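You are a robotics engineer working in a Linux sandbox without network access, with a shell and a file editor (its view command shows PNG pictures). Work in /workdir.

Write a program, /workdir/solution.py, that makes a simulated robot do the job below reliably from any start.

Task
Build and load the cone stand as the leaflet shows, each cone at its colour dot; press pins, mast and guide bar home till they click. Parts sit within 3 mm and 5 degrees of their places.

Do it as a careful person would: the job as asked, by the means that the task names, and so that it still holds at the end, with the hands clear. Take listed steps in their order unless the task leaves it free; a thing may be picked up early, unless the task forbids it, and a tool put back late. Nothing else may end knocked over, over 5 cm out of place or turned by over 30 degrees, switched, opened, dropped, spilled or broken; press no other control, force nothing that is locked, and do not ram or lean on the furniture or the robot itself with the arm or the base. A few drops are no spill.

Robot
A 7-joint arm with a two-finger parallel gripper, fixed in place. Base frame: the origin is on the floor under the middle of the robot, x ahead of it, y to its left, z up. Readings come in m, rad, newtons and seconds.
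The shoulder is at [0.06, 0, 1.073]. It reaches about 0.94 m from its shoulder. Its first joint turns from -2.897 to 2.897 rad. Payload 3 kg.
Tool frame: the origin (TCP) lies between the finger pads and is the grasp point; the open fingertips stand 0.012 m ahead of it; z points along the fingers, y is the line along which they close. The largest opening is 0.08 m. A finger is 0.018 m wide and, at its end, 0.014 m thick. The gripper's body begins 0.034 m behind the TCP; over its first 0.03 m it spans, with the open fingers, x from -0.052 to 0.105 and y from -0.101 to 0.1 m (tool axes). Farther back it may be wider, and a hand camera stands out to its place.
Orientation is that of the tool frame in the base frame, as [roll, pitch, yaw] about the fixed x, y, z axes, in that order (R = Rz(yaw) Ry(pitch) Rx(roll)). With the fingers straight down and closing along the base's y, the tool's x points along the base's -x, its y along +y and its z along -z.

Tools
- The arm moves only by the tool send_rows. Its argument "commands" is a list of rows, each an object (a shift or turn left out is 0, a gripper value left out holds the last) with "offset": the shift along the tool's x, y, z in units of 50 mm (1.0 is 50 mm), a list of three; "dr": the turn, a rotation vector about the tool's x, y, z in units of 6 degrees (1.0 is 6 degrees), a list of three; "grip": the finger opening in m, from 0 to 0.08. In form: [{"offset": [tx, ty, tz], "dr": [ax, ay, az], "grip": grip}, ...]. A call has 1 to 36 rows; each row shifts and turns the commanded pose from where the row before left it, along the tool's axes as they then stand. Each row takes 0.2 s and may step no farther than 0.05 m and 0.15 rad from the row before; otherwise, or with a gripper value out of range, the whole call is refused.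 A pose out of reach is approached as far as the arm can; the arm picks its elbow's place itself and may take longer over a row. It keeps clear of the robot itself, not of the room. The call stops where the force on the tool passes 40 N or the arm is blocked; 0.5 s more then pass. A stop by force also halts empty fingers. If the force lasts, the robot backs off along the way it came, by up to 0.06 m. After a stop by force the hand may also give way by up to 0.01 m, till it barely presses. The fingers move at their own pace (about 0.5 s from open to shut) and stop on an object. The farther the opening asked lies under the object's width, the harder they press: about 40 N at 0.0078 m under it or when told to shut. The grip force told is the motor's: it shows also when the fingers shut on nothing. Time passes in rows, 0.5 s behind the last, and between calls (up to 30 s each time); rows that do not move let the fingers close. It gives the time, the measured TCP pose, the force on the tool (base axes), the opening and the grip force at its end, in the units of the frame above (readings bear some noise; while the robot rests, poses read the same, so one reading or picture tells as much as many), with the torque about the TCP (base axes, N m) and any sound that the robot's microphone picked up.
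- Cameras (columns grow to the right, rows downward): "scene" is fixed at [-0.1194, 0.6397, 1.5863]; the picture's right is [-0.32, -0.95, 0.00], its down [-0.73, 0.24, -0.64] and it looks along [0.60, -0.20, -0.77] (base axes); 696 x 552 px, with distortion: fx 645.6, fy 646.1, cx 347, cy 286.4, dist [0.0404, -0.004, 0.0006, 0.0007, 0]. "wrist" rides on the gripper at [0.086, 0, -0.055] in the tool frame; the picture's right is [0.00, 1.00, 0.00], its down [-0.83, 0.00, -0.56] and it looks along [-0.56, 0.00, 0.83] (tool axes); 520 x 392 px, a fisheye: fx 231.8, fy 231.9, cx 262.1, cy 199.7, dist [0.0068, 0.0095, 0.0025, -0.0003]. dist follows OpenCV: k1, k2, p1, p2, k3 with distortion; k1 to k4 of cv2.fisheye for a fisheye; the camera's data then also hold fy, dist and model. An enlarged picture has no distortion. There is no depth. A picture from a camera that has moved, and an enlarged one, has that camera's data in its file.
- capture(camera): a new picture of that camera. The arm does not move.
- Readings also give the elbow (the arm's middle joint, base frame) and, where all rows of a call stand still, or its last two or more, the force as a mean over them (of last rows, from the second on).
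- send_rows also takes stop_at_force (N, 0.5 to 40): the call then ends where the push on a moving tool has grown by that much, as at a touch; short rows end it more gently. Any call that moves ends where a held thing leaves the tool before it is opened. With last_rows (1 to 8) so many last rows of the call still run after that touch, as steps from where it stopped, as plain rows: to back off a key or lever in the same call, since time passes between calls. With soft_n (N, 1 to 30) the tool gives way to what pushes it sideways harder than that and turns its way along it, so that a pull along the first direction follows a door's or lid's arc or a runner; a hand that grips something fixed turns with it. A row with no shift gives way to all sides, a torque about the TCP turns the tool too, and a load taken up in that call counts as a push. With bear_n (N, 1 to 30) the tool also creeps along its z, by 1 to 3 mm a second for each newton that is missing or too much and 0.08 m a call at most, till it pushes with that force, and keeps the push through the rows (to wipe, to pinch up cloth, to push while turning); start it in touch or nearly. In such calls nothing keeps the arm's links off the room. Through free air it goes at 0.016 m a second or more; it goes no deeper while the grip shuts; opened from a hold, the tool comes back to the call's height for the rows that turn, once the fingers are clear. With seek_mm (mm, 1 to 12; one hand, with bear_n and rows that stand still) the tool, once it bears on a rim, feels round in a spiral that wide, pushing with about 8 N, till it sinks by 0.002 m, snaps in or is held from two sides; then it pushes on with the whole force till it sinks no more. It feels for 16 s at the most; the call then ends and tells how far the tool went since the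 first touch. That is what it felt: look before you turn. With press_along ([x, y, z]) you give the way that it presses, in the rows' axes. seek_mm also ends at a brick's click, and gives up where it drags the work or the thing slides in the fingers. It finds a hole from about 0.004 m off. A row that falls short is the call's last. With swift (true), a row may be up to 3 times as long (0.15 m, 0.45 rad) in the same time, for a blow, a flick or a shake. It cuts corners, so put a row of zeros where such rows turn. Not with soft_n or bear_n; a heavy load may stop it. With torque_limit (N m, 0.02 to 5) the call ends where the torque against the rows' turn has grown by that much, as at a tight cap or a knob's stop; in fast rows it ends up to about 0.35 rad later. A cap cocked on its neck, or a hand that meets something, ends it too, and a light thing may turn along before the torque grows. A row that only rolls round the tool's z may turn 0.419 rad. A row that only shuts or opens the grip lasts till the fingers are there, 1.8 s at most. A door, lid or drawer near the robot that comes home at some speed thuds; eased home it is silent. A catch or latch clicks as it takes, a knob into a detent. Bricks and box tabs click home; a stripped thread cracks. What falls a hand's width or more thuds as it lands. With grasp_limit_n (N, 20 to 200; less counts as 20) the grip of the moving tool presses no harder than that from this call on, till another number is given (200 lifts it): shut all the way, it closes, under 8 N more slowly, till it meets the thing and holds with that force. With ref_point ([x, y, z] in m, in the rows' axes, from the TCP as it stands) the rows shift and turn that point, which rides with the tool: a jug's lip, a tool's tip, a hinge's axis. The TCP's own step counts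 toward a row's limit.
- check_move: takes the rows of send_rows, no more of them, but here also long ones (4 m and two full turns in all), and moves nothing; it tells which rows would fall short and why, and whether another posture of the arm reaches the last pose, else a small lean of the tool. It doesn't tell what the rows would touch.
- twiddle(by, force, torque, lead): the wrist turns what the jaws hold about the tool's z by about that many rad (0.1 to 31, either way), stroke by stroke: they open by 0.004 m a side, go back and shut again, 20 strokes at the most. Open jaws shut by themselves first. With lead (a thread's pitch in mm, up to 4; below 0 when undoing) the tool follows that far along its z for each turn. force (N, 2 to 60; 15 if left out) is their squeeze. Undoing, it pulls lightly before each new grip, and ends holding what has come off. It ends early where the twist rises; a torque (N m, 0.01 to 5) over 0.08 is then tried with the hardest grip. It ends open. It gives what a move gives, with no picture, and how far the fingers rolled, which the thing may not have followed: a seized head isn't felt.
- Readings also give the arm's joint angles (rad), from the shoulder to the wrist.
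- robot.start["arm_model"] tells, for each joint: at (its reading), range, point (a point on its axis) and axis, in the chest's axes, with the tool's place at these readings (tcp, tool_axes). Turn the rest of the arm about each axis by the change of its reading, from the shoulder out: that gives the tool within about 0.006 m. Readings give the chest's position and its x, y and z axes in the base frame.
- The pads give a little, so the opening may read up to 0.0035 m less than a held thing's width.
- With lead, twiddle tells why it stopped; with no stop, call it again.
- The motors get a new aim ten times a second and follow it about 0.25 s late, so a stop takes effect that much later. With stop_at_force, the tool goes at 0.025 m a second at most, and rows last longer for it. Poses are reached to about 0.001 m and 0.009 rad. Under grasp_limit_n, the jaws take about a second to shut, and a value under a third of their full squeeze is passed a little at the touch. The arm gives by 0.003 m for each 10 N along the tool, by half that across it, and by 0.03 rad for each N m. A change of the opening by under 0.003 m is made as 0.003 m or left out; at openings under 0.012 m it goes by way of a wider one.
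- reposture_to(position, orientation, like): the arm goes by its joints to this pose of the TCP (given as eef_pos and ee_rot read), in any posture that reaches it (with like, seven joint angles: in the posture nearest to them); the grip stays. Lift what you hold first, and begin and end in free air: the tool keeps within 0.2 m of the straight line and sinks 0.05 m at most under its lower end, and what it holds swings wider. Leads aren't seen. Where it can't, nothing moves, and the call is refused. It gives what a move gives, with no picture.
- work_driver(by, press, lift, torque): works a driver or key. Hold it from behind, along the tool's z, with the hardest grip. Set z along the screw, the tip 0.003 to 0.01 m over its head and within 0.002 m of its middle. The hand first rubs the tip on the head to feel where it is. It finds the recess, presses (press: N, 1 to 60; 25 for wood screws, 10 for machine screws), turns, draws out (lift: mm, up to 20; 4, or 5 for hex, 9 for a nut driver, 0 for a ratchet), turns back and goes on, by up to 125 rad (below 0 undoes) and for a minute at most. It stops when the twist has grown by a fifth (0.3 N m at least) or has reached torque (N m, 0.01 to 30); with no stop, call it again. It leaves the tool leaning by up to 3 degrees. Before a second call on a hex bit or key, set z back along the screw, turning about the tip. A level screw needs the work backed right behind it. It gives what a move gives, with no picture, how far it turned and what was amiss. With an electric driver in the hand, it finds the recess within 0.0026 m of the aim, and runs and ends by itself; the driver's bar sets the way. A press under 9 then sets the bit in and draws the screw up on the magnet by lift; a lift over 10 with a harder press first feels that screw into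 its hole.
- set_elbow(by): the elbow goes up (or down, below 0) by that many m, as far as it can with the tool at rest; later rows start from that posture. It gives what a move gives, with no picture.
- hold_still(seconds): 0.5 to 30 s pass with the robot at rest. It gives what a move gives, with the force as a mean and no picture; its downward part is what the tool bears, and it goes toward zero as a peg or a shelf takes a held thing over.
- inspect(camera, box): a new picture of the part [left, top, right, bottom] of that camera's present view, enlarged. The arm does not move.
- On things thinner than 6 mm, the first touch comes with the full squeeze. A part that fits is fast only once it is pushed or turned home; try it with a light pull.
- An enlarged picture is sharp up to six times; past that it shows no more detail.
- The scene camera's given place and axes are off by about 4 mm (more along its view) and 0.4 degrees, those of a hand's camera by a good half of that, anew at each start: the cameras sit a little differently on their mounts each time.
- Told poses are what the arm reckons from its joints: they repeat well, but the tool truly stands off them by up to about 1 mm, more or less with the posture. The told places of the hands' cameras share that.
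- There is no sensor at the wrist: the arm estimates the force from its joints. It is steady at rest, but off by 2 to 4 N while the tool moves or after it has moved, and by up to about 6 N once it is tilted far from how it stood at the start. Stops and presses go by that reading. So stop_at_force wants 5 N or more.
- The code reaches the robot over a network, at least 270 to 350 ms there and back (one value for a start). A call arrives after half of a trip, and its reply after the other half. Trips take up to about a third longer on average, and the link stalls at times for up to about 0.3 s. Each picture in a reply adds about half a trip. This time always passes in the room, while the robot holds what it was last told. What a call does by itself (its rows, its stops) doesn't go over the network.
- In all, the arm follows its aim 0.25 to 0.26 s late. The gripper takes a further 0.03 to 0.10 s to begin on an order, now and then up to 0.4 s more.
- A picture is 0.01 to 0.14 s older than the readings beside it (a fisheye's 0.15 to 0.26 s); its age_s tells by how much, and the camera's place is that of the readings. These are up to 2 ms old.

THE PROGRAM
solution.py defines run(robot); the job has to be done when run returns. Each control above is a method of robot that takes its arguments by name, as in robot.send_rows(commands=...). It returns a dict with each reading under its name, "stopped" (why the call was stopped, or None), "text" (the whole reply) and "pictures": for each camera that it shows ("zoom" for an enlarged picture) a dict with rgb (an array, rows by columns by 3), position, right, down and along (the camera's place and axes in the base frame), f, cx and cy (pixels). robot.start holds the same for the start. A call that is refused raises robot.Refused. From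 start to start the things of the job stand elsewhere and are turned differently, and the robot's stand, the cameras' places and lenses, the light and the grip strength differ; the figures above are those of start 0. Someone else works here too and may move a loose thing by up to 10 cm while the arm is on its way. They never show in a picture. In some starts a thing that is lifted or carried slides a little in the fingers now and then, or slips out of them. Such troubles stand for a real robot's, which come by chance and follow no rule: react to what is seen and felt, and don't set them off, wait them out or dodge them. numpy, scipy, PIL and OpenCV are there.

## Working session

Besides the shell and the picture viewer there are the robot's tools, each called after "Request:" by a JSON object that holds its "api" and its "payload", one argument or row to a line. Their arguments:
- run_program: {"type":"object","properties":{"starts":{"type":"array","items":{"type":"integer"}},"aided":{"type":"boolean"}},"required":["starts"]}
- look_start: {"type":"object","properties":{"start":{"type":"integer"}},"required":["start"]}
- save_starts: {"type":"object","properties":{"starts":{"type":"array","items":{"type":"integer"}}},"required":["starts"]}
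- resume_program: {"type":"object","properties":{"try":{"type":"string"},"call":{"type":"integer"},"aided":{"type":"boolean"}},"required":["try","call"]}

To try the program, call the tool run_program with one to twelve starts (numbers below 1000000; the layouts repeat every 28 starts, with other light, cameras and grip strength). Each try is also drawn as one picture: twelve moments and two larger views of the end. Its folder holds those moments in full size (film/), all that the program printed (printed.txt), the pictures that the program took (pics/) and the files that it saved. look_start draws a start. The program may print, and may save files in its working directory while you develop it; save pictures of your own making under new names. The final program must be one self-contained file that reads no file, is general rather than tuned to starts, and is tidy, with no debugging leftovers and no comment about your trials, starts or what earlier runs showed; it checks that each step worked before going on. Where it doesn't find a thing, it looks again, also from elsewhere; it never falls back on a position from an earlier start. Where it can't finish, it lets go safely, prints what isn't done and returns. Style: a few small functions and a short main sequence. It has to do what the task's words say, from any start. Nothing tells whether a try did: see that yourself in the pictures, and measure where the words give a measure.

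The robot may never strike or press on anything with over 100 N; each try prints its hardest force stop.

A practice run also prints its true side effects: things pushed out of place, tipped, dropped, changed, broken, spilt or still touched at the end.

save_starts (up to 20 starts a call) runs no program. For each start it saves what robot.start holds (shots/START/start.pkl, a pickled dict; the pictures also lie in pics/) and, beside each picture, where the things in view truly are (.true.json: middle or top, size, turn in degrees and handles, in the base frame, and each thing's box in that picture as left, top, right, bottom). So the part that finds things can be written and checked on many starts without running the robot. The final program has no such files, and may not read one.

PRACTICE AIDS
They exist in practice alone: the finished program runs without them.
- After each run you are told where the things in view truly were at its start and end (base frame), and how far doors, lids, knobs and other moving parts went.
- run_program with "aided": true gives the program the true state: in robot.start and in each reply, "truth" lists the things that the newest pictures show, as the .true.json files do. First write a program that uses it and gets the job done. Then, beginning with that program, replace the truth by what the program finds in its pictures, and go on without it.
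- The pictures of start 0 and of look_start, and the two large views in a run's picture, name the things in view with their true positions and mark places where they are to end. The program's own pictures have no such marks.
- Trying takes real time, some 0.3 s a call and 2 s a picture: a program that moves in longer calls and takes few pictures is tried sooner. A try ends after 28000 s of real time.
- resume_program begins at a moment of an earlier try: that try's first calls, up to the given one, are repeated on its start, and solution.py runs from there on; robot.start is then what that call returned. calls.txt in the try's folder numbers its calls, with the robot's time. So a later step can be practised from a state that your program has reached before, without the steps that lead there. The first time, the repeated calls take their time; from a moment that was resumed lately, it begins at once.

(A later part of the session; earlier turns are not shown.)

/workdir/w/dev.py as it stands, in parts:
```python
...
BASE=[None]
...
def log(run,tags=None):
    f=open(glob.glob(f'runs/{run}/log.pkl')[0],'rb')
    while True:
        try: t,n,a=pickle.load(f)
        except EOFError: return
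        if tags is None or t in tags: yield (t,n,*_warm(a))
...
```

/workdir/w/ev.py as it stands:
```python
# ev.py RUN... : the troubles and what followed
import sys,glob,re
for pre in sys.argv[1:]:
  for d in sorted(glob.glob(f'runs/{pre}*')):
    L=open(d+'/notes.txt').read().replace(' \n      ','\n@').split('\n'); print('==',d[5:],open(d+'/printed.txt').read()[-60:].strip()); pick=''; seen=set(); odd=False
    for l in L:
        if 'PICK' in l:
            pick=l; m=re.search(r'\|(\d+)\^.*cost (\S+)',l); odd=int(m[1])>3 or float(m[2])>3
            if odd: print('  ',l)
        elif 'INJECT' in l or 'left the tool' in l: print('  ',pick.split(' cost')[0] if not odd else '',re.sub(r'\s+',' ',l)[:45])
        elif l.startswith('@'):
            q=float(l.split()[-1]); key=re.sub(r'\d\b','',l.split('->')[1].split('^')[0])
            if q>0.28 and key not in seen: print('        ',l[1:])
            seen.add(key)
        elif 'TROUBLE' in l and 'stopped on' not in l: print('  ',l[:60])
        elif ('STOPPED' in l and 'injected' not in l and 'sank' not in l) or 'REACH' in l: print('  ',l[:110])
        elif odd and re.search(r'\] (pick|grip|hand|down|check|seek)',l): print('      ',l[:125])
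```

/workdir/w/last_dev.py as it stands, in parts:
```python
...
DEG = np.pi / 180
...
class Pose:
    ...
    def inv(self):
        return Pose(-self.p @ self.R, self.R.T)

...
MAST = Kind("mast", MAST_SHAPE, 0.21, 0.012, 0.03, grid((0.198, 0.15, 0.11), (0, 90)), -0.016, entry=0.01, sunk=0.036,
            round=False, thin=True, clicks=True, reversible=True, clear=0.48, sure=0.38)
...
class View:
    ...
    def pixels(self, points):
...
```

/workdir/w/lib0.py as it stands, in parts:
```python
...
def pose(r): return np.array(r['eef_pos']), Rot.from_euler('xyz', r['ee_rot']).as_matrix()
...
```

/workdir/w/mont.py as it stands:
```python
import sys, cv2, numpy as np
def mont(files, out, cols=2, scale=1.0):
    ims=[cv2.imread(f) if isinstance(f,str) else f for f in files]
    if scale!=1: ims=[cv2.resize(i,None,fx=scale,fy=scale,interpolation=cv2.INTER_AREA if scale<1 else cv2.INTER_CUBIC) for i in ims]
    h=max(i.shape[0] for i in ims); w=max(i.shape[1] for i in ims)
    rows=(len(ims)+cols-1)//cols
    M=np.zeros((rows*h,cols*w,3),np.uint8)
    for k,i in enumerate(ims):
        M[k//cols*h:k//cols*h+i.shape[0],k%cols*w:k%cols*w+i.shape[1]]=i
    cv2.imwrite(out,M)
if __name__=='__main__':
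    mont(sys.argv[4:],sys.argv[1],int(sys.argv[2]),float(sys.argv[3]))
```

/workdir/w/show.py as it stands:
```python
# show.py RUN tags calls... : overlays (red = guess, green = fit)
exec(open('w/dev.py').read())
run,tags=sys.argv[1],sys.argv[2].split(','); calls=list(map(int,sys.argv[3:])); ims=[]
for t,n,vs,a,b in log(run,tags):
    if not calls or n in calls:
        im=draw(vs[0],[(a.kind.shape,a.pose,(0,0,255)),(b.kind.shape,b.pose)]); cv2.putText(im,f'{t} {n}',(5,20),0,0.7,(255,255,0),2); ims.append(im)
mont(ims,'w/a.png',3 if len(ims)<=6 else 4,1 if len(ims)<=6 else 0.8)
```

Request:
{"api": "run_program", "payload": {
  "starts": [168,170,172,173,174,177,178,181],
  "aided": true
}}

```text
start 168: the program ran to its end; ended at 2348 s after 1292 calls; force stops 15, the hardest at 45 N; side effects: none; picture: runs/045_start168/film.png
truly, at the start (base frame, m): felt pad middle [0.739, 0.414, 0.76], turned -45.0 degrees; cone holder middle [0.623, 0.316, 0.769], turned -141.0 degrees; overlock cone middle [0.234, 0.712, 0.804], turned -45.0 degrees; felt pad middle [0.804, 0.349, 0.76], turned -45.0 degrees; cone holder middle [0.537, 0.318, 0.769], turned 0.0 degrees; overlock cone middle [0.366, 0.667, 0.804], turned -132.0 degrees; felt pad middle [0.675, 0.35, 0.76], turned -45.0 degrees; cone holder middle [0.634, 0.25, 0.769], turned -162.0 degrees; overlock cone middle [0.236, 0.584, 0.804], turned 112.0 degrees; felt pad middle [0.74, 0.285, 0.76], turned -45.0 degrees; cone holder middle [0.46, 0.341, 0.769], turned -146.0 degrees; overlock cone middle [0.301, 0.774, 0.804], turned -45.0 degrees; spool pin middle [0.315, 0.513, 0.791], turned -45.0 degrees; spool pin middle [0.35, 0.477, 0.791], turned -45.0 degrees; spool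 pin middle [0.385, 0.442, 0.791], turned -45.0 degrees; spool pin middle [0.421, 0.407, 0.791], turned -45.0 degrees
truly, at the end (base frame, m): felt pad middle [0.51, 0.461, 0.775], turned -131.0 degrees; overlock cone middle [0.4, 0.572, 0.834], turned -63.0 degrees; felt pad middle [0.564, 0.406, 0.775], turned -49.0 degrees; overlock cone middle [0.455, 0.516, 0.834], turned -110.0 degrees; felt pad middle [0.455, 0.517, 0.775], turned 3.0 degrees; overlock cone middle [0.51, 0.461, 0.834], turned 82.0 degrees; felt pad middle [0.4, 0.572, 0.775], turned 20.0 degrees; overlock cone middle [0.565, 0.405, 0.834], turned -125.0 degrees; guide mast middle [0.332, 0.68, 0.755], turned -18.0 degrees; thread guide bar middle [0.587, 0.255, 0.767], turned 135.0 degrees; cone stand base middle [0.494, 0.501, 0.765], turned -45.0 degrees; cone stand kit board middle [0.492, 0.499, 0.757], turned -45.0 degrees; cone stand leaflet middle [0.714, 0.747, 0.873], turned -49.0 degrees
Stopped (mast: the arm was stopped on its way; it does not go in; it is not in sight and within reach). Not fitted: mast, guide bar

start 170: the program ran to its end; ended at 881 s after 455 calls; force stops 0; side effects: none; picture: runs/045_start170/film.png
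truly, at the start (base frame, m): felt pad middle [0.633, 0.378, 0.76], turned -45.0 degrees; cone holder middle [0.509, 0.173, 0.769], turned 164.0 degrees; overlock cone middle [0.107, 0.688, 0.804], turned 47.0 degrees; felt pad middle [0.698, 0.313, 0.76], turned -45.0 degrees; cone holder middle [0.489, 0.25, 0.769], turned -46.0 degrees; overlock cone middle [0.25, 0.694, 0.804], turned -168.0 degrees; felt pad middle [0.569, 0.315, 0.76], turned -45.0 degrees; cone holder middle [0.557, 0.228, 0.769], turned -167.0 degrees; overlock cone middle [0.071, 0.581, 0.804], turned -53.0 degrees; felt pad middle [0.634, 0.25, 0.76], turned -45.0 degrees; cone holder middle [0.316, 0.278, 0.764], turned 122.0 degrees; overlock cone middle [0.177, 0.762, 0.804], turned 49.0 degrees; spool pin middle [0.209, 0.477, 0.791], turned -45.0 degrees; spool pin middle [0.244, 0.442, 0.791], turned -45.0 degrees; spool pin middle [0.279, 0.407, 0.791], turned -45.0 degrees; spool pin middle [0.315, 0.371, 0.791], turned -45.0 degrees
truly, at the end (base frame, m): felt pad middle [0.457, 0.37, 0.775], turned -167.0 degrees; overlock cone middle [0.291, 0.536, 0.834], turned 48.0 degrees; felt pad middle [0.403, 0.426, 0.775], turned 21.0 degrees; overlock cone middle [0.349, 0.482, 0.834], turned 173.0 degrees; felt pad middle [0.348, 0.481, 0.775], turned 3.0 degrees; overlock cone middle [0.403, 0.426, 0.834], turned -51.0 degrees; felt pad middle [0.293, 0.537, 0.775], turned 5.0 degrees; cone holder middle [0.457, 0.371, 0.799], turned 160.0 degrees; overlock cone middle [0.458, 0.373, 0.834], turned 14.0 degrees; guide mast middle [0.416, 0.494, 0.86], turned 135.0 degrees; thread guide bar middle [0.416, 0.494, 0.967], turned -45.0 degrees; cone stand base middle [0.387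, 0.465, 0.765], turned -45.0 degrees; cone stand kit board middle [0.385, 0.463, 0.757], turned -45.0 degrees
The stand is built and loaded.

start 172: the program ran to its end; ended at 1215 s after 535 calls; force stops 0; side effects: stand pin on the floor; picture: runs/045_start172/film.png
truly, at the start (base frame, m): felt pad middle [0.598, 0.414, 0.76], turned -45.0 degrees; cone holder middle [0.314, 0.365, 0.769], turned 27.0 degrees; overlock cone middle [0.119, 0.735, 0.804], turned 65.0 degrees; felt pad middle [0.663, 0.349, 0.76], turned -45.0 degrees; cone holder middle [0.403, 0.304, 0.769], turned -45.0 degrees; overlock cone middle [0.226, 0.707, 0.804], turned -45.0 degrees; felt pad middle [0.534, 0.35, 0.76], turned -45.0 degrees; cone holder middle [0.512, 0.239, 0.769], turned 116.0 degrees; overlock cone middle [0.159, 0.6, 0.804], turned -140.0 degrees; felt pad middle [0.599, 0.285, 0.76], turned -45.0 degrees; cone holder middle [0.51, 0.124, 0.769], turned -92.0 degrees; overlock cone middle [0.25, 0.813, 0.804], turned 25.0 degrees; spool pin middle [0.173, 0.513, 0.791], turned -45.0 degrees; spool pin middle [0.209, 0.477, 0.791], turned -45.0 degrees; spool pin middle [0.244, 0.442, 0.791], turned -45.0 degrees; spool pin middle [0.279, 0.407, 0.791], turned -45.0 degrees
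truly, at the end (base frame, m): felt pad middle [0.598, 0.414, 0.76], turned -45.0 degrees; cone holder middle [0.314, 0.365, 0.769], turned 27.0 degrees; overlock cone middle [0.119, 0.735, 0.804], turned 65.0 degrees; felt pad middle [0.663, 0.349, 0.76], turned -45.0 degrees; cone holder middle [0.403, 0.304, 0.769], turned -45.0 degrees; overlock cone middle [0.226, 0.707, 0.804], turned -45.0 degrees; felt pad middle [0.534, 0.35, 0.76], turned -45.0 degrees; cone holder middle [0.512, 0.239, 0.769], turned 116.0 degrees; overlock cone middle [0.467, 0.319, 0.804], turned -171.0 degrees; felt pad middle [0.599, 0.285, 0.76], turned -45.0 degrees; cone holder middle [0.51, 0.124, 0.769], turned -92.0 degrees; overlock cone middle [0.25, 0.813, 0.804], turned 25.0 degrees; spool pin middle [0.257, 0.571, 0.799], turned -44.0 degrees; spool pin middle [0.313, 0.516, 0.798], turned -60.0 degrees; spool pin middle [0.368, 0.461, 0.799], turned -45.0 degrees; guide mast middle [0.548, 0.463, 0.854], turned -45.0 degrees
Stopped (pin: the arm was stopped on its way; it does not go in; it is not in sight and within reach). Not fitted: pin, felt pad, felt pad, felt pad, felt pad, holder, holder, holder, holder, purple cone, yellow cone, teal cone, red cone, mast, guide bar

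start 173: the program ran to its end; ended at 1517 s after 760 calls; force stops 0; side effects: cone stand board is still touched; picture: runs/045_start173/film.png
truly, at the start (base frame, m): felt pad middle [0.703, 0.449, 0.76], turned -45.0 degrees; cone holder middle [0.486, 0.353, 0.769], turned 55.0 degrees; overlock cone middle [0.15, 0.636, 0.804], turned 92.0 degrees; felt pad middle [0.769, 0.384, 0.76], turned -45.0 degrees; cone holder middle [0.682, 0.526, 0.769], turned -67.0 degrees; overlock cone middle [0.332, 0.743, 0.804], turned -45.0 degrees; felt pad middle [0.64, 0.385, 0.76], turned -45.0 degrees; cone holder middle [0.565, 0.312, 0.769], turned -171.0 degrees; overlock cone middle [0.257, 0.684, 0.804], turned -46.0 degrees; felt pad middle [0.705, 0.32, 0.76], turned -45.0 degrees; cone holder middle [0.415, 0.404, 0.769], turned 82.0 degrees; overlock cone middle [0.225, 0.766, 0.804], turned -52.0 degrees; spool pin middle [0.279, 0.548, 0.791], turned -45.0 degrees; spool pin middle [0.315, 0.513, 0.791], turned -45.0 degrees; spool pin middle [0.35, 0.477, 0.791], turned -45.0 degrees; spool pin middle [0.385, 0.442, 0.791], turned -45.0 degrees
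truly, at the end (base frame, m): felt pad middle [0.528, 0.441, 0.775], turned -108.0 degrees; overlock cone middle [0.364, 0.606, 0.834], turned 77.0 degrees; felt pad middle [0.474, 0.496, 0.775], turned 34.0 degrees; overlock cone middle [0.419, 0.553, 0.834], turned -27.0 degrees; felt pad middle [0.419, 0.551, 0.775], turned -9.0 degrees; overlock cone middle [0.474, 0.496, 0.834], turned -77.0 degrees; felt pad middle [0.363, 0.607, 0.775], turned 33.0 degrees; overlock cone middle [0.528, 0.441, 0.834], turned -131.0 degrees; guide mast middle [0.559, 0.375, 0.755], turned -34.0 degrees; thread guide bar middle [0.553, 0.288, 0.767], turned 135.0 degrees; cone stand kit board middle [0.456, 0.534, 0.757], turned -45.0 degrees; cone stand base middle [0.458, 0.536, 0.765], turned -45.0 degrees; cone stand leaflet middle [0.69, 0.752, 0.873], turned -46.0 degrees; orange t-shirt middle [1.003, 0.342, 0.778], its own corners (two of the hem, then the upper outer ends) [[1.065, 0.291, 0.746], [1.007, 0.333, 0.745], [1.038, 0.445, 0.745], [0.988, 0.25, 0.745]], the middle of its top edge [0.958, 0.421, 0.752], 20% lying open; pressing basket middle [1.013, 0.345, 0.79], turned 45.0 degrees
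Stopped (mast: the fingers met something). Not fitted: mast, guide bar

start 174: the program ran to its end; ended at 967 s after 454 calls; force stops 0; side effects: none; picture: runs/045_start174/film.png
truly, at the start (base frame, m): felt pad middle [0.633, 0.378, 0.76], turned -45.0 degrees; cone holder middle [0.39, 0.32, 0.769], turned 26.0 degrees; overlock cone middle [0.058, 0.676, 0.804], turned -55.0 degrees; felt pad middle [0.698, 0.313, 0.76], turned -45.0 degrees; cone holder middle [0.543, 0.253, 0.769], turned 58.0 degrees; overlock cone middle [0.211, 0.625, 0.804], turned -48.0 degrees; felt pad middle [0.569, 0.315, 0.76], turned -45.0 degrees; cone holder middle [0.426, 0.269, 0.769], turned 156.0 degrees; overlock cone middle [0.153, 0.534, 0.804], turned 54.0 degrees; felt pad middle [0.634, 0.25, 0.76], turned -45.0 degrees; cone holder middle [0.549, 0.088, 0.769], turned 56.0 degrees; overlock cone middle [0.223, 0.795, 0.804], turned -35.0 degrees; spool pin middle [0.209, 0.477, 0.791], turned -45.0 degrees; spool pin middle [0.244, 0.442, 0.791], turned -45.0 degrees; spool pin middle [0.279, 0.407, 0.791], turned -45.0 degrees; spool pin middle [0.315, 0.371, 0.791], turned -45.0 degrees
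truly, at the end (base frame, m): felt pad middle [0.458, 0.37, 0.775], turned -14.0 degrees; overlock cone middle [0.292, 0.537, 0.834], turned -60.0 degrees; felt pad middle [0.403, 0.426, 0.775], turned 17.0 degrees; overlock cone middle [0.348, 0.48, 0.834], turned -70.0 degrees; felt pad middle [0.348, 0.481, 0.775], turned -3.0 degrees; overlock cone middle [0.402, 0.426, 0.834], turned 73.0 degrees; felt pad middle [0.292, 0.536, 0.775], turned 5.0 degrees; overlock cone middle [0.459, 0.371, 0.834], turned -118.0 degrees; guide mast middle [0.465, 0.499, 0.753], turned -127.0 degrees; thread guide bar middle [0.449, 0.569, 0.769], turned -45.0 degrees; cone stand base middle [0.387, 0.465, 0.765], turned -45.0 degrees; cone stand kit board middle [0.385, 0.463, 0.757], turned -45.0 degrees; cone stand leaflet middle [0.593, 0.718, 0.873], turned -35.0 degrees
Stopped (mast: the arm was stopped on its way; it is not in sight and within reach). Not fitted: mast, guide bar

start 177: the program ran to its end; ended at 1995 s after 945 calls; force stops 2, the hardest at 40 N; side effects: none; picture: runs/045_start177/film.png
truly, at the start (base frame, m): felt pad middle [0.703, 0.378, 0.76], turned -45.0 degrees; cone holder middle [0.445, 0.311, 0.769], turned -45.0 degrees; overlock cone middle [0.099, 0.635, 0.804], turned -59.0 degrees; felt pad middle [0.769, 0.313, 0.76], turned -45.0 degrees; cone holder middle [0.585, 0.253, 0.769], turned 150.0 degrees; overlock cone middle [0.231, 0.687, 0.804], turned 64.0 degrees; felt pad middle [0.64, 0.315, 0.76], turned -45.0 degrees; cone holder middle [0.49, 0.261, 0.769], turned 159.0 degrees; overlock cone middle [0.247, 0.587, 0.804], turned -45.0 degrees; felt pad middle [0.705, 0.25, 0.76], turned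 -45.0 degrees; cone holder middle [0.681, 0.076, 0.755], turned -132.0 degrees; overlock cone middle [0.267, 0.771, 0.804], turned 62.0 degrees; spool pin middle [0.279, 0.477, 0.791], turned -45.0 degrees; spool pin middle [0.315, 0.442, 0.791], turned -45.0 degrees; spool pin middle [0.35, 0.407, 0.791], turned -45.0 degrees; spool pin middle [0.385, 0.371, 0.791], turned -45.0 degrees
truly, at the end (base frame, m): felt pad middle [0.529, 0.37, 0.775], turned -70.0 degrees; overlock cone middle [0.364, 0.536, 0.834], turned -72.0 degrees; felt pad middle [0.474, 0.426, 0.775], turned 19.0 degrees; overlock cone middle [0.419, 0.482, 0.834], turned 70.0 degrees; felt pad middle [0.419, 0.481, 0.775], turned -1.0 degrees; overlock cone middle [0.472, 0.426, 0.834], turned -107.0 degrees; felt pad middle [0.364, 0.536, 0.775], turned 21.0 degrees; overlock cone middle [0.53, 0.371, 0.834], turned 62.0 degrees; guide mast middle [0.536, 0.5, 0.753], turned -128.0 degrees; thread guide bar middle [0.213, 0.561, 0.767], turned -45.0 degrees; cone stand base middle [0.458, 0.465, 0.765], turned -45.0 degrees; cone stand kit board middle [0.456, 0.463, 0.757], turned -45.0 degrees; cone stand leaflet middle [0.643, 0.716, 0.873], turned -52.0 degrees
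Stopped (mast: the arm was stopped on its way; it does not go in; there is no room to set it down; it is not in sight and within reach; it is no longer where it was). Not fitted: mast, guide bar

start 178: the program ran to its end; ended at 1060 s after 528 calls; force stops 0; side effects: none; picture: runs/045_start178/film.png
truly, at the start (base frame, m): felt pad middle [0.703, 0.449, 0.76], turned -45.0 degrees; cone holder middle [0.413, 0.413, 0.769], turned -114.0 degrees; overlock cone middle [0.2, 0.791, 0.804], turned 71.0 degrees; felt pad middle [0.769, 0.384, 0.76], turned -45.0 degrees; cone holder middle [0.521, 0.33, 0.769], turned -54.0 degrees; overlock cone middle [0.332, 0.743, 0.804], turned -45.0 degrees; felt pad middle [0.64, 0.385, 0.76], turned -45.0 degrees; cone holder middle [0.595, 0.313, 0.769], turned -60.0 degrees; overlock cone middle [0.159, 0.631, 0.804], turned 32.0 degrees; felt pad middle [0.705, 0.32, 0.76], turned -45.0 degrees; cone holder middle [0.616, 0.203, 0.769], turned -93.0 degrees; overlock cone middle [0.301, 0.832, 0.804], turned -16.0 degrees; spool pin middle [0.279, 0.548, 0.791], turned -45.0 degrees; spool pin middle [0.315, 0.513, 0.791], turned -45.0 degrees; spool pin middle [0.35, 0.477, 0.791], turned -45.0 degrees; spool pin middle [0.385, 0.442, 0.791], turned -45.0 degrees
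truly, at the end (base frame, m): felt pad middle [0.419, 0.552, 0.775], turned -47.0 degrees; overlock cone middle [0.365, 0.606, 0.834], turned 60.0 degrees; felt pad middle [0.473, 0.497, 0.775], turned 70.0 degrees; overlock cone middle [0.419, 0.552, 0.834], turned -26.0 degrees; felt pad middle [0.529, 0.441, 0.775], turned 22.0 degrees; overlock cone middle [0.473, 0.495, 0.834], turned -5.0 degrees; felt pad middle [0.364, 0.607, 0.775], turned 15.0 degrees; cone holder middle [0.529, 0.441, 0.799], turned -71.0 degrees; overlock cone middle [0.53, 0.442, 0.834], turned 36.0 degrees; guide mast middle [0.487, 0.565, 0.86], turned -45.0 degrees; thread guide bar middle [0.487, 0.565, 0.967], turned -45.0 degrees; cone stand base middle [0.458, 0.536, 0.765], turned -45.0 degrees; cone stand kit board middle [0.456, 0.534, 0.757], turned -45.0 degrees
The stand is built and loaded.

start 181: the program ran to its end; ended at 993 s after 505 calls; force stops 0; side effects: none; picture: runs/045_start181/film.png
truly, at the start (base frame, m): felt pad middle [0.704, 0.308, 0.76], turned -45.0 degrees; cone holder middle [0.445, 0.252, 0.769], turned 56.0 degrees; overlock cone middle [0.208, 0.642, 0.804], turned -104.0 degrees; felt pad middle [0.769, 0.243, 0.76], turned -45.0 degrees; cone holder middle [0.544, 0.188, 0.769], turned -158.0 degrees; overlock cone middle [0.335, 0.614, 0.804], turned 151.0 degrees; felt pad middle [0.64, 0.244, 0.76], turned -45.0 degrees; cone holder middle [0.593, 0.149, 0.769], turned 52.0 degrees; overlock cone middle [0.274, 0.559, 0.804], turned -144.0 degrees; felt pad middle [0.705, 0.179, 0.76], turned -45.0 degrees; cone holder middle [0.781, 0.145, 0.765], turned 111.0 degrees; overlock cone middle [0.297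, 0.714, 0.804], turned 12.0 degrees; spool pin middle [0.279, 0.407, 0.791], turned -45.0 degrees; spool pin middle [0.315, 0.371, 0.791], turned -45.0 degrees; spool pin middle [0.35, 0.336, 0.791], turned -45.0 degrees; spool pin middle [0.385, 0.301, 0.791], turned -45.0 degrees
truly, at the end (base frame, m): felt pad middle [0.529, 0.3, 0.775], turned -125.0 degrees; overlock cone middle [0.364, 0.465, 0.834], turned -122.0 degrees; felt pad middle [0.419, 0.411, 0.775], turned 20.0 degrees; overlock cone middle [0.418, 0.411, 0.834], turned 172.0 degrees; felt pad middle [0.474, 0.355, 0.775], turned -68.0 degrees; overlock cone middle [0.474, 0.354, 0.834], turned 138.0 degrees; felt pad middle [0.364, 0.465, 0.775], turned 11.0 degrees; overlock cone middle [0.529, 0.299, 0.834], turned -27.0 degrees; guide mast middle [0.487, 0.424, 0.86], turned -45.0 degrees; thread guide bar middle [0.487, 0.424, 0.967], turned 135.0 degrees; cone stand base middle [0.458, 0.394, 0.765], turned -45.0 degrees; cone stand kit board middle [0.456, 0.392, 0.757], turned -45.0 degrees
The stand is built and loaded.
```

```bash
cd /workdir; python3 w/ev.py 045_start168 | grep -v "felt(" | cut -c1-140 | head -90
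```

```text
== 045_start168 not in sight and within reach). Not fitted: mast, guide bar
   [226] TROUBLE it is no longer where it was
         hold(140,-95,-12|0^0) -> hold(137,-94,-2|0^-170) 0.74
   [315] PICK guid(-30,135,-1|4^-0) cost 0.27 rise 0 180 4
       [322] pick q 0.46 [-0.3 -2.   1.9] 3.6646
       [325] grip 0.0153 36.2 [0.1 0.6 0.1]
       [329] hand q 0.51 0.51 [ 0.4  0.1 -0.4] [ 0.4 -0.3 -0.4] [ 1.2 -0.  -0.3] 0.0153 35.9
       [336] check q 0.41 [ 0.2 -0.  -0.1] [ 0.  -0.8 57.3]
   [381] PICK red(-330,74,33|0^37) [386] INJECT 8 of 23
         red(-265,65,33|0^0) -> red(-262,62,33|0^100) 0.67
   [455] PICK mast(166,128,83|0^-172) [463] INJECT 4 of 12
         mast(35,124,-1|99^179) -> mast(36,123,1|99^179) 0.55
         mast(36,123,1|81^-1) -> mast(51,123,2|87^0) 0.42
         mast(76,123,1|81^-1) -> mast(76,124,4|86^-0) 0.55
   [549] PICK mast(76,124,6|90^-0) cost 1.95 rise 11 0 10
       [553] pick q 0.56 [-0.6  0.8  1.2] 2.9776
   [553] PICK mast(75,124,7|87^-0) cost 5.64 rise 6 180 27
       [557] pick q 0.71 [ 1.  -1.4 -2.5] 0.8864
       [560] grip 0.0074 36.0 [-0.2  0.1  0.4]
       [563] hand q 0.71 0.71 [ 1.1 -0.1 -0.9] [ 1.2 -0.1 -0.8] [-0.3  0.   0.2] 0.0074 35.6
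       [569] seek None
       [569] down 26.8 of 0.0 [-1.  -0.5] [0.3, -2.0, 6.8] False -180 60
       [572] hand q 0.56 0.56 [ 4.9  0.4 -3.1] [ 5.9  0.8 -1.4] [-0.2  0.6 -0. ] 0.0074 36.0
       [576] down 32.0 of 0.0 [-0.9  0.1] [0.6, -2.3, 0.4] False -180 59
       [579] hand q 0.70 0.70 [ 1.  -0.  -0.6] [ 0.8 -0.1 -0.8] [-0.3 -0.1  0.2] 0.0074 35.8
       [583] down 33.3 of 0.0 [-0.4 -0.1] [0.0, -2.5, 0.0] False -179 59
   [583] TROUBLE it does not go in
         mast(-0,58,89|0^0) -> mast(-0,58,89|0^111) 0.65
         mast(237,-104,-12|93^-179) -> mast(247,-91,-2|90^-180) 0.53
         mast(267,-103,-11|95^-178) -> mast(280,-91,-1|90^-180) 0.44
   [658]   STOPPED stopped in row 2: the force on the tool passed its limit at 45 N (the readings are from after 
   [685]   STOPPED stopped in row 2: the force on the tool passed its limit at 40 N (the readings are from after 
   [714]   STOPPED stopped in row 2: the force on the tool passed its limit at 44 N (the readings are from after 
   [741]   STOPPED stopped in row 2: the force on the tool passed its limit at 40 N (the readings are from after 
   [771]   STOPPED stopped in row 2: the force on the tool passed its limit at 41 N (the readings are from after 
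   [801]   STOPPED stopped in row 2: the force on the tool passed its limit at 42 N (the readings are from after 
   [829]   STOPPED stopped in row 2: the force on the tool passed its limit at 44 N (the readings are from after 
   [859]   STOPPED stopped in row 2: the force on the tool passed its limit at 41 N (the readings are from after 
   [889]   STOPPED stopped in row 2: the force on the tool passed its limit at 40 N (the readings are from after 
   [917]   STOPPED stopped in row 2: the force on the tool passed its limit at 44 N (the readings are from after 
   [945]   STOPPED stopped in row 2: the force on the tool passed its limit at 44 N (the readings are from after 
   [975]   STOPPED stopped in row 2: the force on the tool passed its limit at 41 N (the readings are from after 
   [1002]   STOPPED stopped in row 2: the force on the tool passed its limit at 41 N (the readings are from after
   [1033]   STOPPED stopped in row 2: the force on the tool passed its limit at 40 N (the readings are from after
   [1061]   STOPPED stopped in row 2: the force on the tool passed its limit at 41 N (the readings are from after
   [1094] TROUBLE it does not go in
         mast(-111,58,2|101^178) -> mast(-110,59,1|100^180) 0.50
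   [1137] PICK mast(-110,59,1|80^-0) cost 1.34 rise 8 180 10
       [1140] pick q 0.65 [ 0.  -0.6  0.6] 0.1142
       [1143] grip 0.0072 35.7 [-0.1 -0.2  0.2]
       [1146] hand q 0.54 0.54 [ 1.4 -0.1 -0.2] [ 1.4 -0.7  0.5] [-0.3 -0.2 -0.2] 0.0072 36.1
       [1153] check q 0.62 [-0.6  1.   0.6] [-40.3 -40.7   0.3]
   [1153] PICK mast(-240,31,-16|90^-135) cost 4.92 rise 12 -135 45
       [1156] pick q 0.50 [-0.2 -0.7  0.1] 0.4788
       [1159] grip 0.0074 35.8 [ 0.1 -0.5 -2.9]
       [1162] hand q 0.52 0.52 [ 1.  -0.1 -1.2] [ 1.1 -0.4 -1.3] [-0.2  0.  -0.3] 0.0074 36.1
       [1168] seek None
       [1168] down 25.3 of 0.0 [-2.7  0.9] [0.6, -0.6, 8.8] False 180 45
       [1171] hand q 0.52 0.52 [-2.8  0.  -4. ] [-3.2  0.9 -3.6] [-0.2 -0.2  0.1] 0.0074 35.8
       [1176] down 29.8 of 0.0 [0.1 0.7] [1.0, 1.6, 0.9] False 180 45
       [1179] hand q 0.53 0.53 [ 0.2  0.1 -0.8] [-0.   0.3 -0.6] [-0.1 -0.1 -0. ] 0.0074 35.7
       [1184] down 29.7 of 0.0 [-0.  -0.1] [1.3, 1.3, 0.4] False 180 45
   [1184] TROUBLE it does not go in
         mast(-240,31,-16|90^-135) -> mast(-241,29,-17|90^-134) 0.58
   [1228] TROUBLE it is not in sight and within reach
   [1260] TROUBLE it is not in sight and within reach
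   [1292] TROUBLE it is not in sight and within reach
```

```bash
cd /workdir; python3 w/ev.py 045_start172 045_start174 | grep -v "felt(" | cut -c1-140 | head -80
```

```text
== 045_start172 ple cone, yellow cone, teal cone, red cone, mast, guide bar
   [35] PICK pin(-135,-102,21|0^151) [40] INJECT 7 of 10
         pin(-38,51,-1|62^-89) -> pin(-38,50,0|117^89) 0.69
   [95] PICK pin(-38,50,-0|117^89) cost 4.11 rise 3 89 27
       [100] pick q 0.57 [-0.2  1.5  0.1] 0.2773
       [103] grip 0.0065 35.6 [-0.5 -0.2  0.1]
       [107] hand q 0.52 0.52 [ 0.1  0.1 -0.2] [ 0.1  0.1 -0.6] [0.1 2.5 0.2] 0.0065 36.4
       [114] check q 0.60 [0.4 0.5 0.5] [-0.2 57.3  0.1]
   [153] PICK pin(240,-59,-18|90^90) cost 5.39 rise 13 90 40
       [158] pick q 0.40 [-0.3  0.7  0.3] 0.1282
       [161] grip 0.0065 36.4 [-0.5  0.  -2.4]
    [162] STOPPED stopped in row 11: the held thi
         pin(240,-59,-18|90^90) -> pin(228,-46,-19|90^104) 0.59
   [208] PICK pin(228,-46,-18|90^105) cost 1.95 rise 11 105 10
       [213] pick q 0.48 [-1.   0.   0.5] 0.5067
       [216] grip 0.0065 35.9 [ 0.1 -0.4 -3. ]
       [220] hand q 0.51 0.51 [0.3 0.1 0.2] [0.2 0.  0.5] [ 0.5 -0.2  0. ] 0.0065 35.9
       [227] check q 0.52 [-0.5  0.3 -2.5] [-40.5 -40.5   2.4]
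   [227] PICK pin(-300,-60,-18|90^-135) cost 5.43 rise 13 -135 45
       [232] pick q 0.63 [-0.7 -0.2  0.4] 0.1639
       [235] grip 0.0068 35.8 [-0.3  0.5 -2.7]
       [237] hand q 0.59 0.59 [-1.3  0.3  0.3] [-1.7  0.5  0.7] [-0.3 -0.4 -0. ] 0.0065 36.3
       [243] seek None
       [243] down 13.1 of 0.0 [2.7 0.1] [-1.0, -0.7, 5.6] False 180 45
       [245] hand q 0.59 0.59 [-4.  -0.6 -1. ] [-4.4 -0.5 -0.6] [-0.1 -0.4  0. ] 0.0065 35.5
       [251] seek None
       [251] down 13.3 of 0.0 [-0.   3.9] [-2.7, -1.5, 5.5] False 179 44
       [253] hand q 0.59 0.59 [-2.2  0.1 -2.3] [-2.4  2.  -2.1] [-2.1 -0.2 -0. ] 0.0065 36.0
       [256] seek None
       [256] down 12.7 of 0.0 [-0.6  3.8] [-3.7, -1.5, 7.5] False 180 44
   [256] TROUBLE it does not go in
         pin(-300,-60,-18|90^-135) -> pin(-307,-69,-19|89^44) 0.40
         pin(-297,-83,-6|112^-166) -> pin(-307,-69,-19|90^44) 0.41
   [308] PICK pin(-307,-69,-18|90^44) cost 3.80 rise 10 44 0
       [313] pick q 0.39 [ 5.4  6.7 -2.8] 1.1407
   [313] TROUBLE it is not in sight and within reach
   [353] PICK pin(-307,-69,-18|90^44) cost 3.80 rise 10 44 0
       [358] pick q 0.37 [ 1.   3.  -1.1] 1.3027
   [427] TROUBLE it is not in sight and within reach
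   [467] TROUBLE it is not in sight and within reach
   [501] TROUBLE it is not in sight and within reach
   [535] TROUBLE it is not in sight and within reach
== 045_start174 not in sight and within reach). Not fitted: mast, guide bar
   [214] PICK yell(-238,4,33|0^68) [219] INJECT 10 of 14
         yell(-39,0,63|0^0) -> yell(-38,-1,63|0^90) 0.78
   [323] PICK mast(166,129,83|0^131) [329] INJECT 6 of 31
   [366] TROUBLE it is not in sight and within reach
   [388] TROUBLE it is not in sight and within reach
   [410] TROUBLE it is not in sight and within reach
   [432] TROUBLE it is not in sight and within reach
   [454] TROUBLE it is not in sight and within reach
```

```bash
cd /workdir; cat > w/t75.py <<'E'
exec(open('w/dev.py').read())
run,a,b,name=sys.argv[1],int(sys.argv[2]),int(sys.argv[3]),sys.argv[4]
base=next(log(run,['state']))[7]; BASE[0]=base
for x in log(run,['q','truth','hand']):
    if a<=x[1]<=b:
        if x[0]=='q': 
            R=Rotation.from_euler('xyz',x[5]).as_matrix()
            print(x[1],x[2],np.round(base.inv(x[4])*1e3,1),np.round(base.inv.R@R[:,2]/DEG,1),x[6],x[7],x[8])
        elif x[0]=='hand': print(x[1],'   seen middle',np.round(base.inv(x[4].middle)*1e3,1),'foot',np.round(base.inv(x[4].pose.p)*1e3,1),np.round(base.inv.R@x[4].pose.axis/DEG,1),'| expected',np.round(base.inv(x[3].middle)*1e3,1))
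        else:
            for t in eval(x[2]):
                if name in t['name'] and (name!='pin' or base.inv(t['centre'])[0]>90): print(x[1],'      true',np.round(base.inv(t['centre'])*1e3,1),t.get('tilt'),t.get('size'))
E
python3 w/t75.py 045_start172 235 257 pin;  python3 w/show.py 045_start172 hand 237 245 253
```

```text
235 send_rows [-324.6  -83.4   -7.7] [ 28.7  28.9 -40.3] 0.0068 35.8 463.2
236 send_rows [128.1  -0.6  96.1] [-40.4   0.4 -40.7] 0.0065 36.3 470.4
237    seen middle [117.    0.   62.5] foot [117.   0.  20.] [ 0.  -0.  57.3] | expected [116.6  -0.1  64.4]
238 send_rows [129.3   0.2  81.4] [-40.    0.4 -41. ] 0.0065 35.9 472.4
239 send_rows [129.4   0.1  81.5] [-40.    0.4 -41. ] 0.0065 35.6 473.7
240 send_rows [130.4  -0.7  82.2] [-40.4   0.4 -40.7] 0.0065 35.7 475.0
241 send_rows [129.5   0.1  81.3] [-40.    0.5 -41. ] 0.0065 36.7 476.4
242 send_rows [129.6   0.2  74.8] [-40.    0.4 -41. ] 0.0068 36.3 477.9
243 send_rows [132.6   0.1  71.7] [-40.2  -0.1 -40.9] 0.0065 35.7 495.4
244 send_rows [128.6  -1.5  90.5] [-40.1   0.4 -40.9] 0.0065 35.5 497.6
245    seen middle [117.    0.   62.5] foot [117.   0.  20.] [-0.   0.  57.3] | expected [116.2  -1.5  59.4]
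246 send_rows [131.5  -0.2  77.8] [-39.8   0.9 -41.2] 0.0065 35.7 499.6
247 send_rows [131.6  -0.2  77.8] [-39.8   0.9 -41.2] 0.0065 36.2 500.9
248 send_rows [131.5  -1.4  78.8] [-39.8   0.2 -41.2] 0.0065 35.8 502.2
249 send_rows [131.6  -0.5  77.8] [-39.8   0.9 -41.2] 0.0065 36.1 503.5
250 send_rows [131.3  -1.2  71.5] [-39.8   0.9 -41.2] 0.0065 36.2 505.1
251 send_rows [131.9   3.7  68.5] [-40.   -0.3 -41. ] 0.0065 36.0 522.6
252 send_rows [131.7  -0.1  86.9] [-39.6   0.7 -41.4] 0.0065 36.0 524.8
253    seen middle [117.    0.   62.5] foot [117.   0.  20.] [ 0.   0.  57.3] | expected [117.2   0.6  59.1]
254 send_rows [131.6  -0.1  75.5] [-39.7   1.4 -41.3] 0.0065 36.4 527.0
255 send_rows [131.4  -0.1  68.5] [-39.7   1.3 -41.3] 0.0065 36.3 528.5
256 send_rows [131.7   4.7  64.8] [-40.1  -0.3 -40.9] 0.0065 35.5 546.0
257 send_rows [-323.7  -85.6   20.1] [ 28.6  29.4 -40. ] 0.0065 36.2 553.2
```

View /workdir/w/a.png

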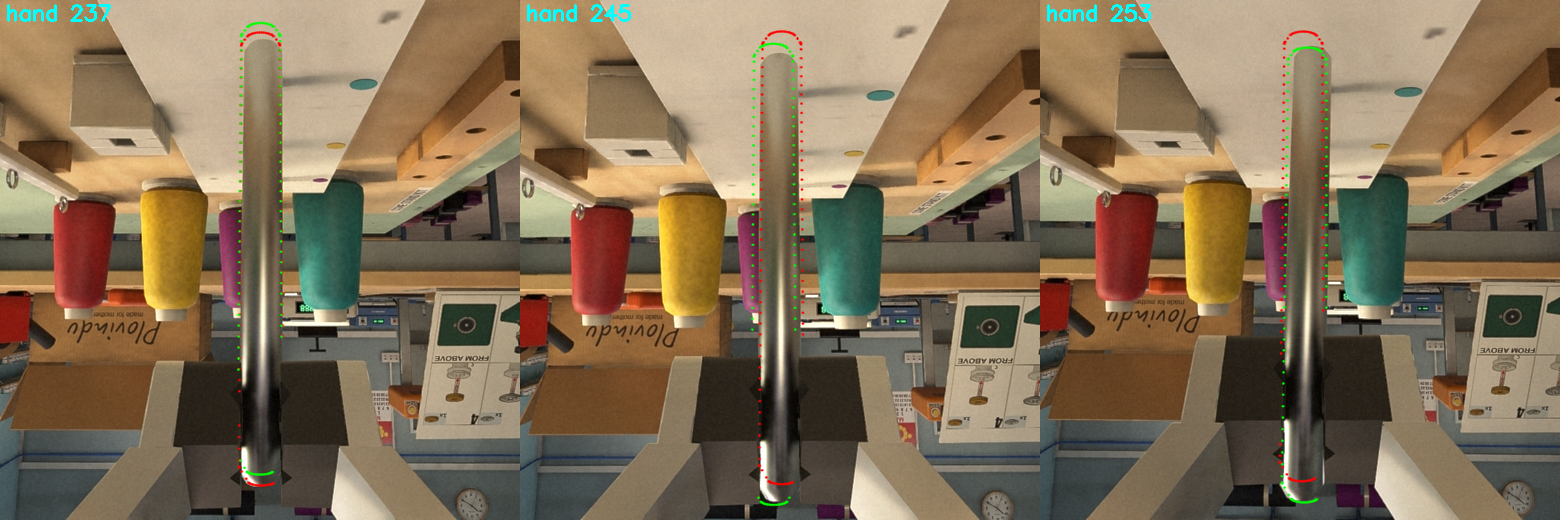

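```bash
cd /workdir; cat > w/t76.py <<'E'
exec(open('w/dev.py').read())
run,a,b=sys.argv[1],int(sys.argv[2]),int(sys.argv[3])
base=next(log(run,['state']))[7]
for x in log(run,['truth']):
    if a<=x[1]<=b: print(x[1],[(t['name'][-8:],*np.round(base.inv(t['centre'])*1e3).astype(int).tolist()) for t in eval(x[2])])
E
python3 w/t76.py 045_start172 237 238 | cut -c1-700;  python3 w/t76.py 045_start168 562 563 | cut -c1-700; awk -F'[][]' '$2>=563 && $2<=720' runs/045_start168/notes.txt | cut -c1-170 | head -70
```

```text
237 [('felt pad', 236, 129, -12), ('e holder', 70, -107, -3), ('ock cone', -330, 17, 32), ('felt pad', 328, 129, -12), ('e holder', 176, -87, -3), ('ock cone', -234, 73, 32), ('felt pad', 236, 38, -12), ('e holder', 299, -56, -3), ('ock cone', -206, -50, 32), ('felt pad', 328, 38, -12), ('e holder', 379, -139, -3), ('ock cone', -292, 165, 32), ('pool pin', 115, -1, 63), ('pool pin', -117, -1, 27), ('pool pin', -38, 0, 26), ('pool pin', 40, 0, 27)]
238 [('felt pad', 236, 129, -12), ('e holder', 70, -107, -3), ('ock cone', -330, 17, 32), ('felt pad', 328, 129, -12), ('e holder', 176, -87, -3), ('ock cone', -234, 73, 32), ('felt pad', 236, 38, -12), ('e holder', 299, -56, -3), ('ock cone', -206, -50, 32), ('felt pad', 328, 38, -12), ('e holder', 379, -139, -3), ('ock cone', -292, 165, 32), ('pool pin', 117, 0, 48), ('pool pin', -117, -1, 27), ('pool pin', -38, 0, 26), ('pool pin', 40, 0, 27)]
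562 [('felt pad', 39, 1, 3), ('e holder', 117, 0, 27), ('ock cone', -118, 1, 62), ('felt pad', 117, 0, 3), ('e holder', -117, 0, 27), ('ock cone', -39, 0, 62), ('felt pad', -39, 0, 3), ('e holder', 39, -1, 27), ('ock cone', 39, 0, 62), ('felt pad', -117, 2, 3), ('e holder', -39, 0, 27), ('ock cone', 118, 0, 62), ('pool pin', 117, 0, 26), ('pool pin', 39, 0, 26), ('pool pin', -117, 0, 26), ('pool pin', -39, 0, 26)]
563 [('felt pad', 39, 1, 3), ('e holder', 117, 0, 27), ('ock cone', -118, 1, 62), ('felt pad', 117, 0, 3), ('e holder', -117, 0, 27), ('ock cone', -39, 0, 62), ('felt pad', -39, 0, 3), ('e holder', 39, -1, 27), ('ock cone', 39, 0, 62), ('felt pad', -117, 2, 3), ('e holder', -39, 0, 27), ('ock cone', 118, 0, 62), ('pool pin', 117, 0, 26), ('pool pin', 39, 0, 26), ('pool pin', -117, 0, 26), ('pool pin', -39, 0, 26)]
[563] hand q 0.71 0.71 [ 1.1 -0.1 -0.9] [ 1.2 -0.1 -0.8] [-0.3  0.   0.2] 0.0074 35.6
[569] seek None
[569] down 26.8 of 0.0 [-1.  -0.5] [0.3, -2.0, 6.8] False -180 60
[572] hand q 0.56 0.56 [ 4.9  0.4 -3.1] [ 5.9  0.8 -1.4] [-0.2  0.6 -0. ] 0.0074 36.0
[576] down 32.0 of 0.0 [-0.9  0.1] [0.6, -2.3, 0.4] False -180 59
[579] hand q 0.70 0.70 [ 1.  -0.  -0.6] [ 0.8 -0.1 -0.8] [-0.3 -0.1  0.2] 0.0074 35.8
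[583] down 33.3 of 0.0 [-0.4 -0.1] [0.0, -2.5, 0.0] False -179 59
[583] TROUBLE it does not go in
[638] found 
[638] PICK mast(-0,59,89|0^133) cost 1.02 rise 0 179 0
[641] pick q 0.63 [ 0.2 -1.   0.1] 0.3262
[644] grip 0.0081 36.1 [-0.3 -0.1 -0.1]
[647] hand q 0.51 0.51 [ 0.1 -0.1 -0.1] [ 0.2 -0.5 -0.1] [ 0.1  0.  -0. ] 0.0081 35.5
[649] down 0.8 of 0.0 [-0.2  0.1] [-0.5, 0.4, 6.4] False 180 0
[650] press [ 0.4  0.4 -0.2] [-0.8, 0.0, 11.0] False
[651] press [ 0.3  0.4 -0.2] [-1.2, -0.7, 14.7] False
[652] press [-0.2 -0.3 -0.2] [-0.7, -0.8, 18.8] False
[653] press [ 0.7  1.1 -0. ] [-1.0, -1.3, 23.3] False
[654] press [ 0.3  0.2 -0.1] [-0.6, -0.5, 28.2] False
[655] press [ 0.7  0.5 -0.1] [-0.4, -1.0, 32.9] False
[656] press [ 0.6  0.4 -0.2] [-0.6, -0.8, 37.5] False
[657] press [ 0.2  0.1 -0.3] [0.2, -0.8, 40.7] False
[658]   STOPPED stopped in row 2: the force on the tool passed its limit at 45 N (the readings are from after the stop); the commanded pose is now the measured one
[658] press [-0.1  0.7 -0.8] [0.6, -0.4, 1.9] False
[666] check q 0.68 [-0.5  0.   0.4] [ 0.  -0.2 57.3]
[666] PICK mast(-1,58,89|0^-86) cost 1.03 rise 0 180 0
[669] pick q 0.62 [ 0.3 -0.2 -0.1] 0.1126
[672] grip 0.0081 35.7 [-0.1  0.1  0.3]
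[675] hand q 0.52 0.52 [ 1.3 -0.1 -0.4] [ 0.6 -0.5 -0.4] [ 0.1 -0.2 -0.2] 0.0081 36.2
[677] down 0.9 of 0.0 [-0.1  0.5] [-0.4, -1.3, 4.7] False 180 1
[678] press [ 0.5  0.5 -0. ] [-0.9, -2.0, 10.7] False
[679] press [ 0.4  0.4 -0. ] [-0.7, -0.7, 14.6] False
[680] press [0.1 0.6 0.1] [-0.4, -0.4, 18.4] False
[681] press [ 0.3  0.2 -0. ] [-0.7, 0.1, 22.8] False
[682] press [ 0.5  0.3 -0. ] [-0.8, 0.0, 28.4] False
[683] press [ 0.6  0.5 -0. ] [-0.3, -0.5, 33.3] False
[684] press [ 0.6  0.4 -0.1] [-0.7, -0.3, 37.7] False
[685]   STOPPED stopped in row 2: the force on the tool passed its limit at 40 N (the readings are from after the stop); the commanded pose is now the measured one
[685] press [ 0.4  1.  -0.3] [-0.7, -0.5, 3.7] False
[693] check q 0.69 [-0.2 -0.   0.8] [-0.  -0.2 57.3]
[693] PICK mast(-0,58,90|0^-97) cost 1.03 rise 0 180 0
[696] pick q 0.62 [-0.1 -0.1 -0.3] 0.0927
[699] grip 0.0081 36.6 [-0.1  0.3  0.3]
[702] hand q 0.51 0.51 [ 0.2 -0.1 -0.1] [ 0.6 -0.5 -0.1] [ 0.1  0.1 -0.1] 0.0081 36.1
[705] down 0.5 of 0.0 [0.1 0.4] [0.4, 0.7, 4.7] False 180 0
[706] press [-0.4  0.1  0. ] [0.4, 0.8, 10.0] False
[707] press [ 1.2  0.3 -0. ] [0.1, 0.9, 13.9] False
[708] press [ 0.2  1.  -0.1] [0.2, 0.0, 18.0] False
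[709] press [ 0.2  0.6 -0.1] [0.8, 0.2, 22.3] False
[710] press [-0.2 -0.1  0. ] [0.3, 0.7, 27.0] False
[711] press [ 0.3  0.7 -0.2] [0.0, 0.1, 31.8] False
[712] press [ 0.5  0.4 -0.2] [-1.1, 1.2, 34.7] False
[713] press [-0.2  0.1 -0.1] [-0.9, 0.3, 38.9] False
[714]   STOPPED stopped in row 2: the force on the tool passed its limit at 44 N (the readings are from after the stop); the commanded pose is now the measured one
[714] press [ 0.5  1.2 -0.4] [0.0, 0.4, 3.5] False
```

```bash
cd /workdir; cat > w/t77.py <<'E'
exec(open('w/dev.py').read())
ims=[]
def crop(v,pt,tag,r=45):
    c=np.round(v.pixels(pt[None])[0]).astype(int)
    if not (0<c[0]<520 and 0<c[1]<520): return
    im=cv2.copyMakeBorder(v.rgb[...,::-1],r,r,r,r,0)[c[1]:c[1]+2*r,c[0]:c[0]+2*r]
    im=cv2.resize(im,(360,360),interpolation=cv2.INTER_CUBIC); cv2.putText(im,tag,(5,20),0,0.6,(255,255,0),2); ims.append(im)
for run,lo,hi in (('045_start168',455,460),('045_start168',549,564),('045_start168',638,642),('045_start168',1137,1157)):
  for t,n,vs,a,b in log(run,['pick','check']):
    if lo<=n<=hi and b.kind is MAST:
        for v in vs[:1]:
            crop(v,b.pose(Z*0.205),f'{t}{n} top'); crop(v,b.pose(Z*0.005),f'{t}{n} foot')
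print(len(ims)); mont(ims[:15],'w/a.png',5,1)
E
python3 w/t77.py
```

```text
11
```

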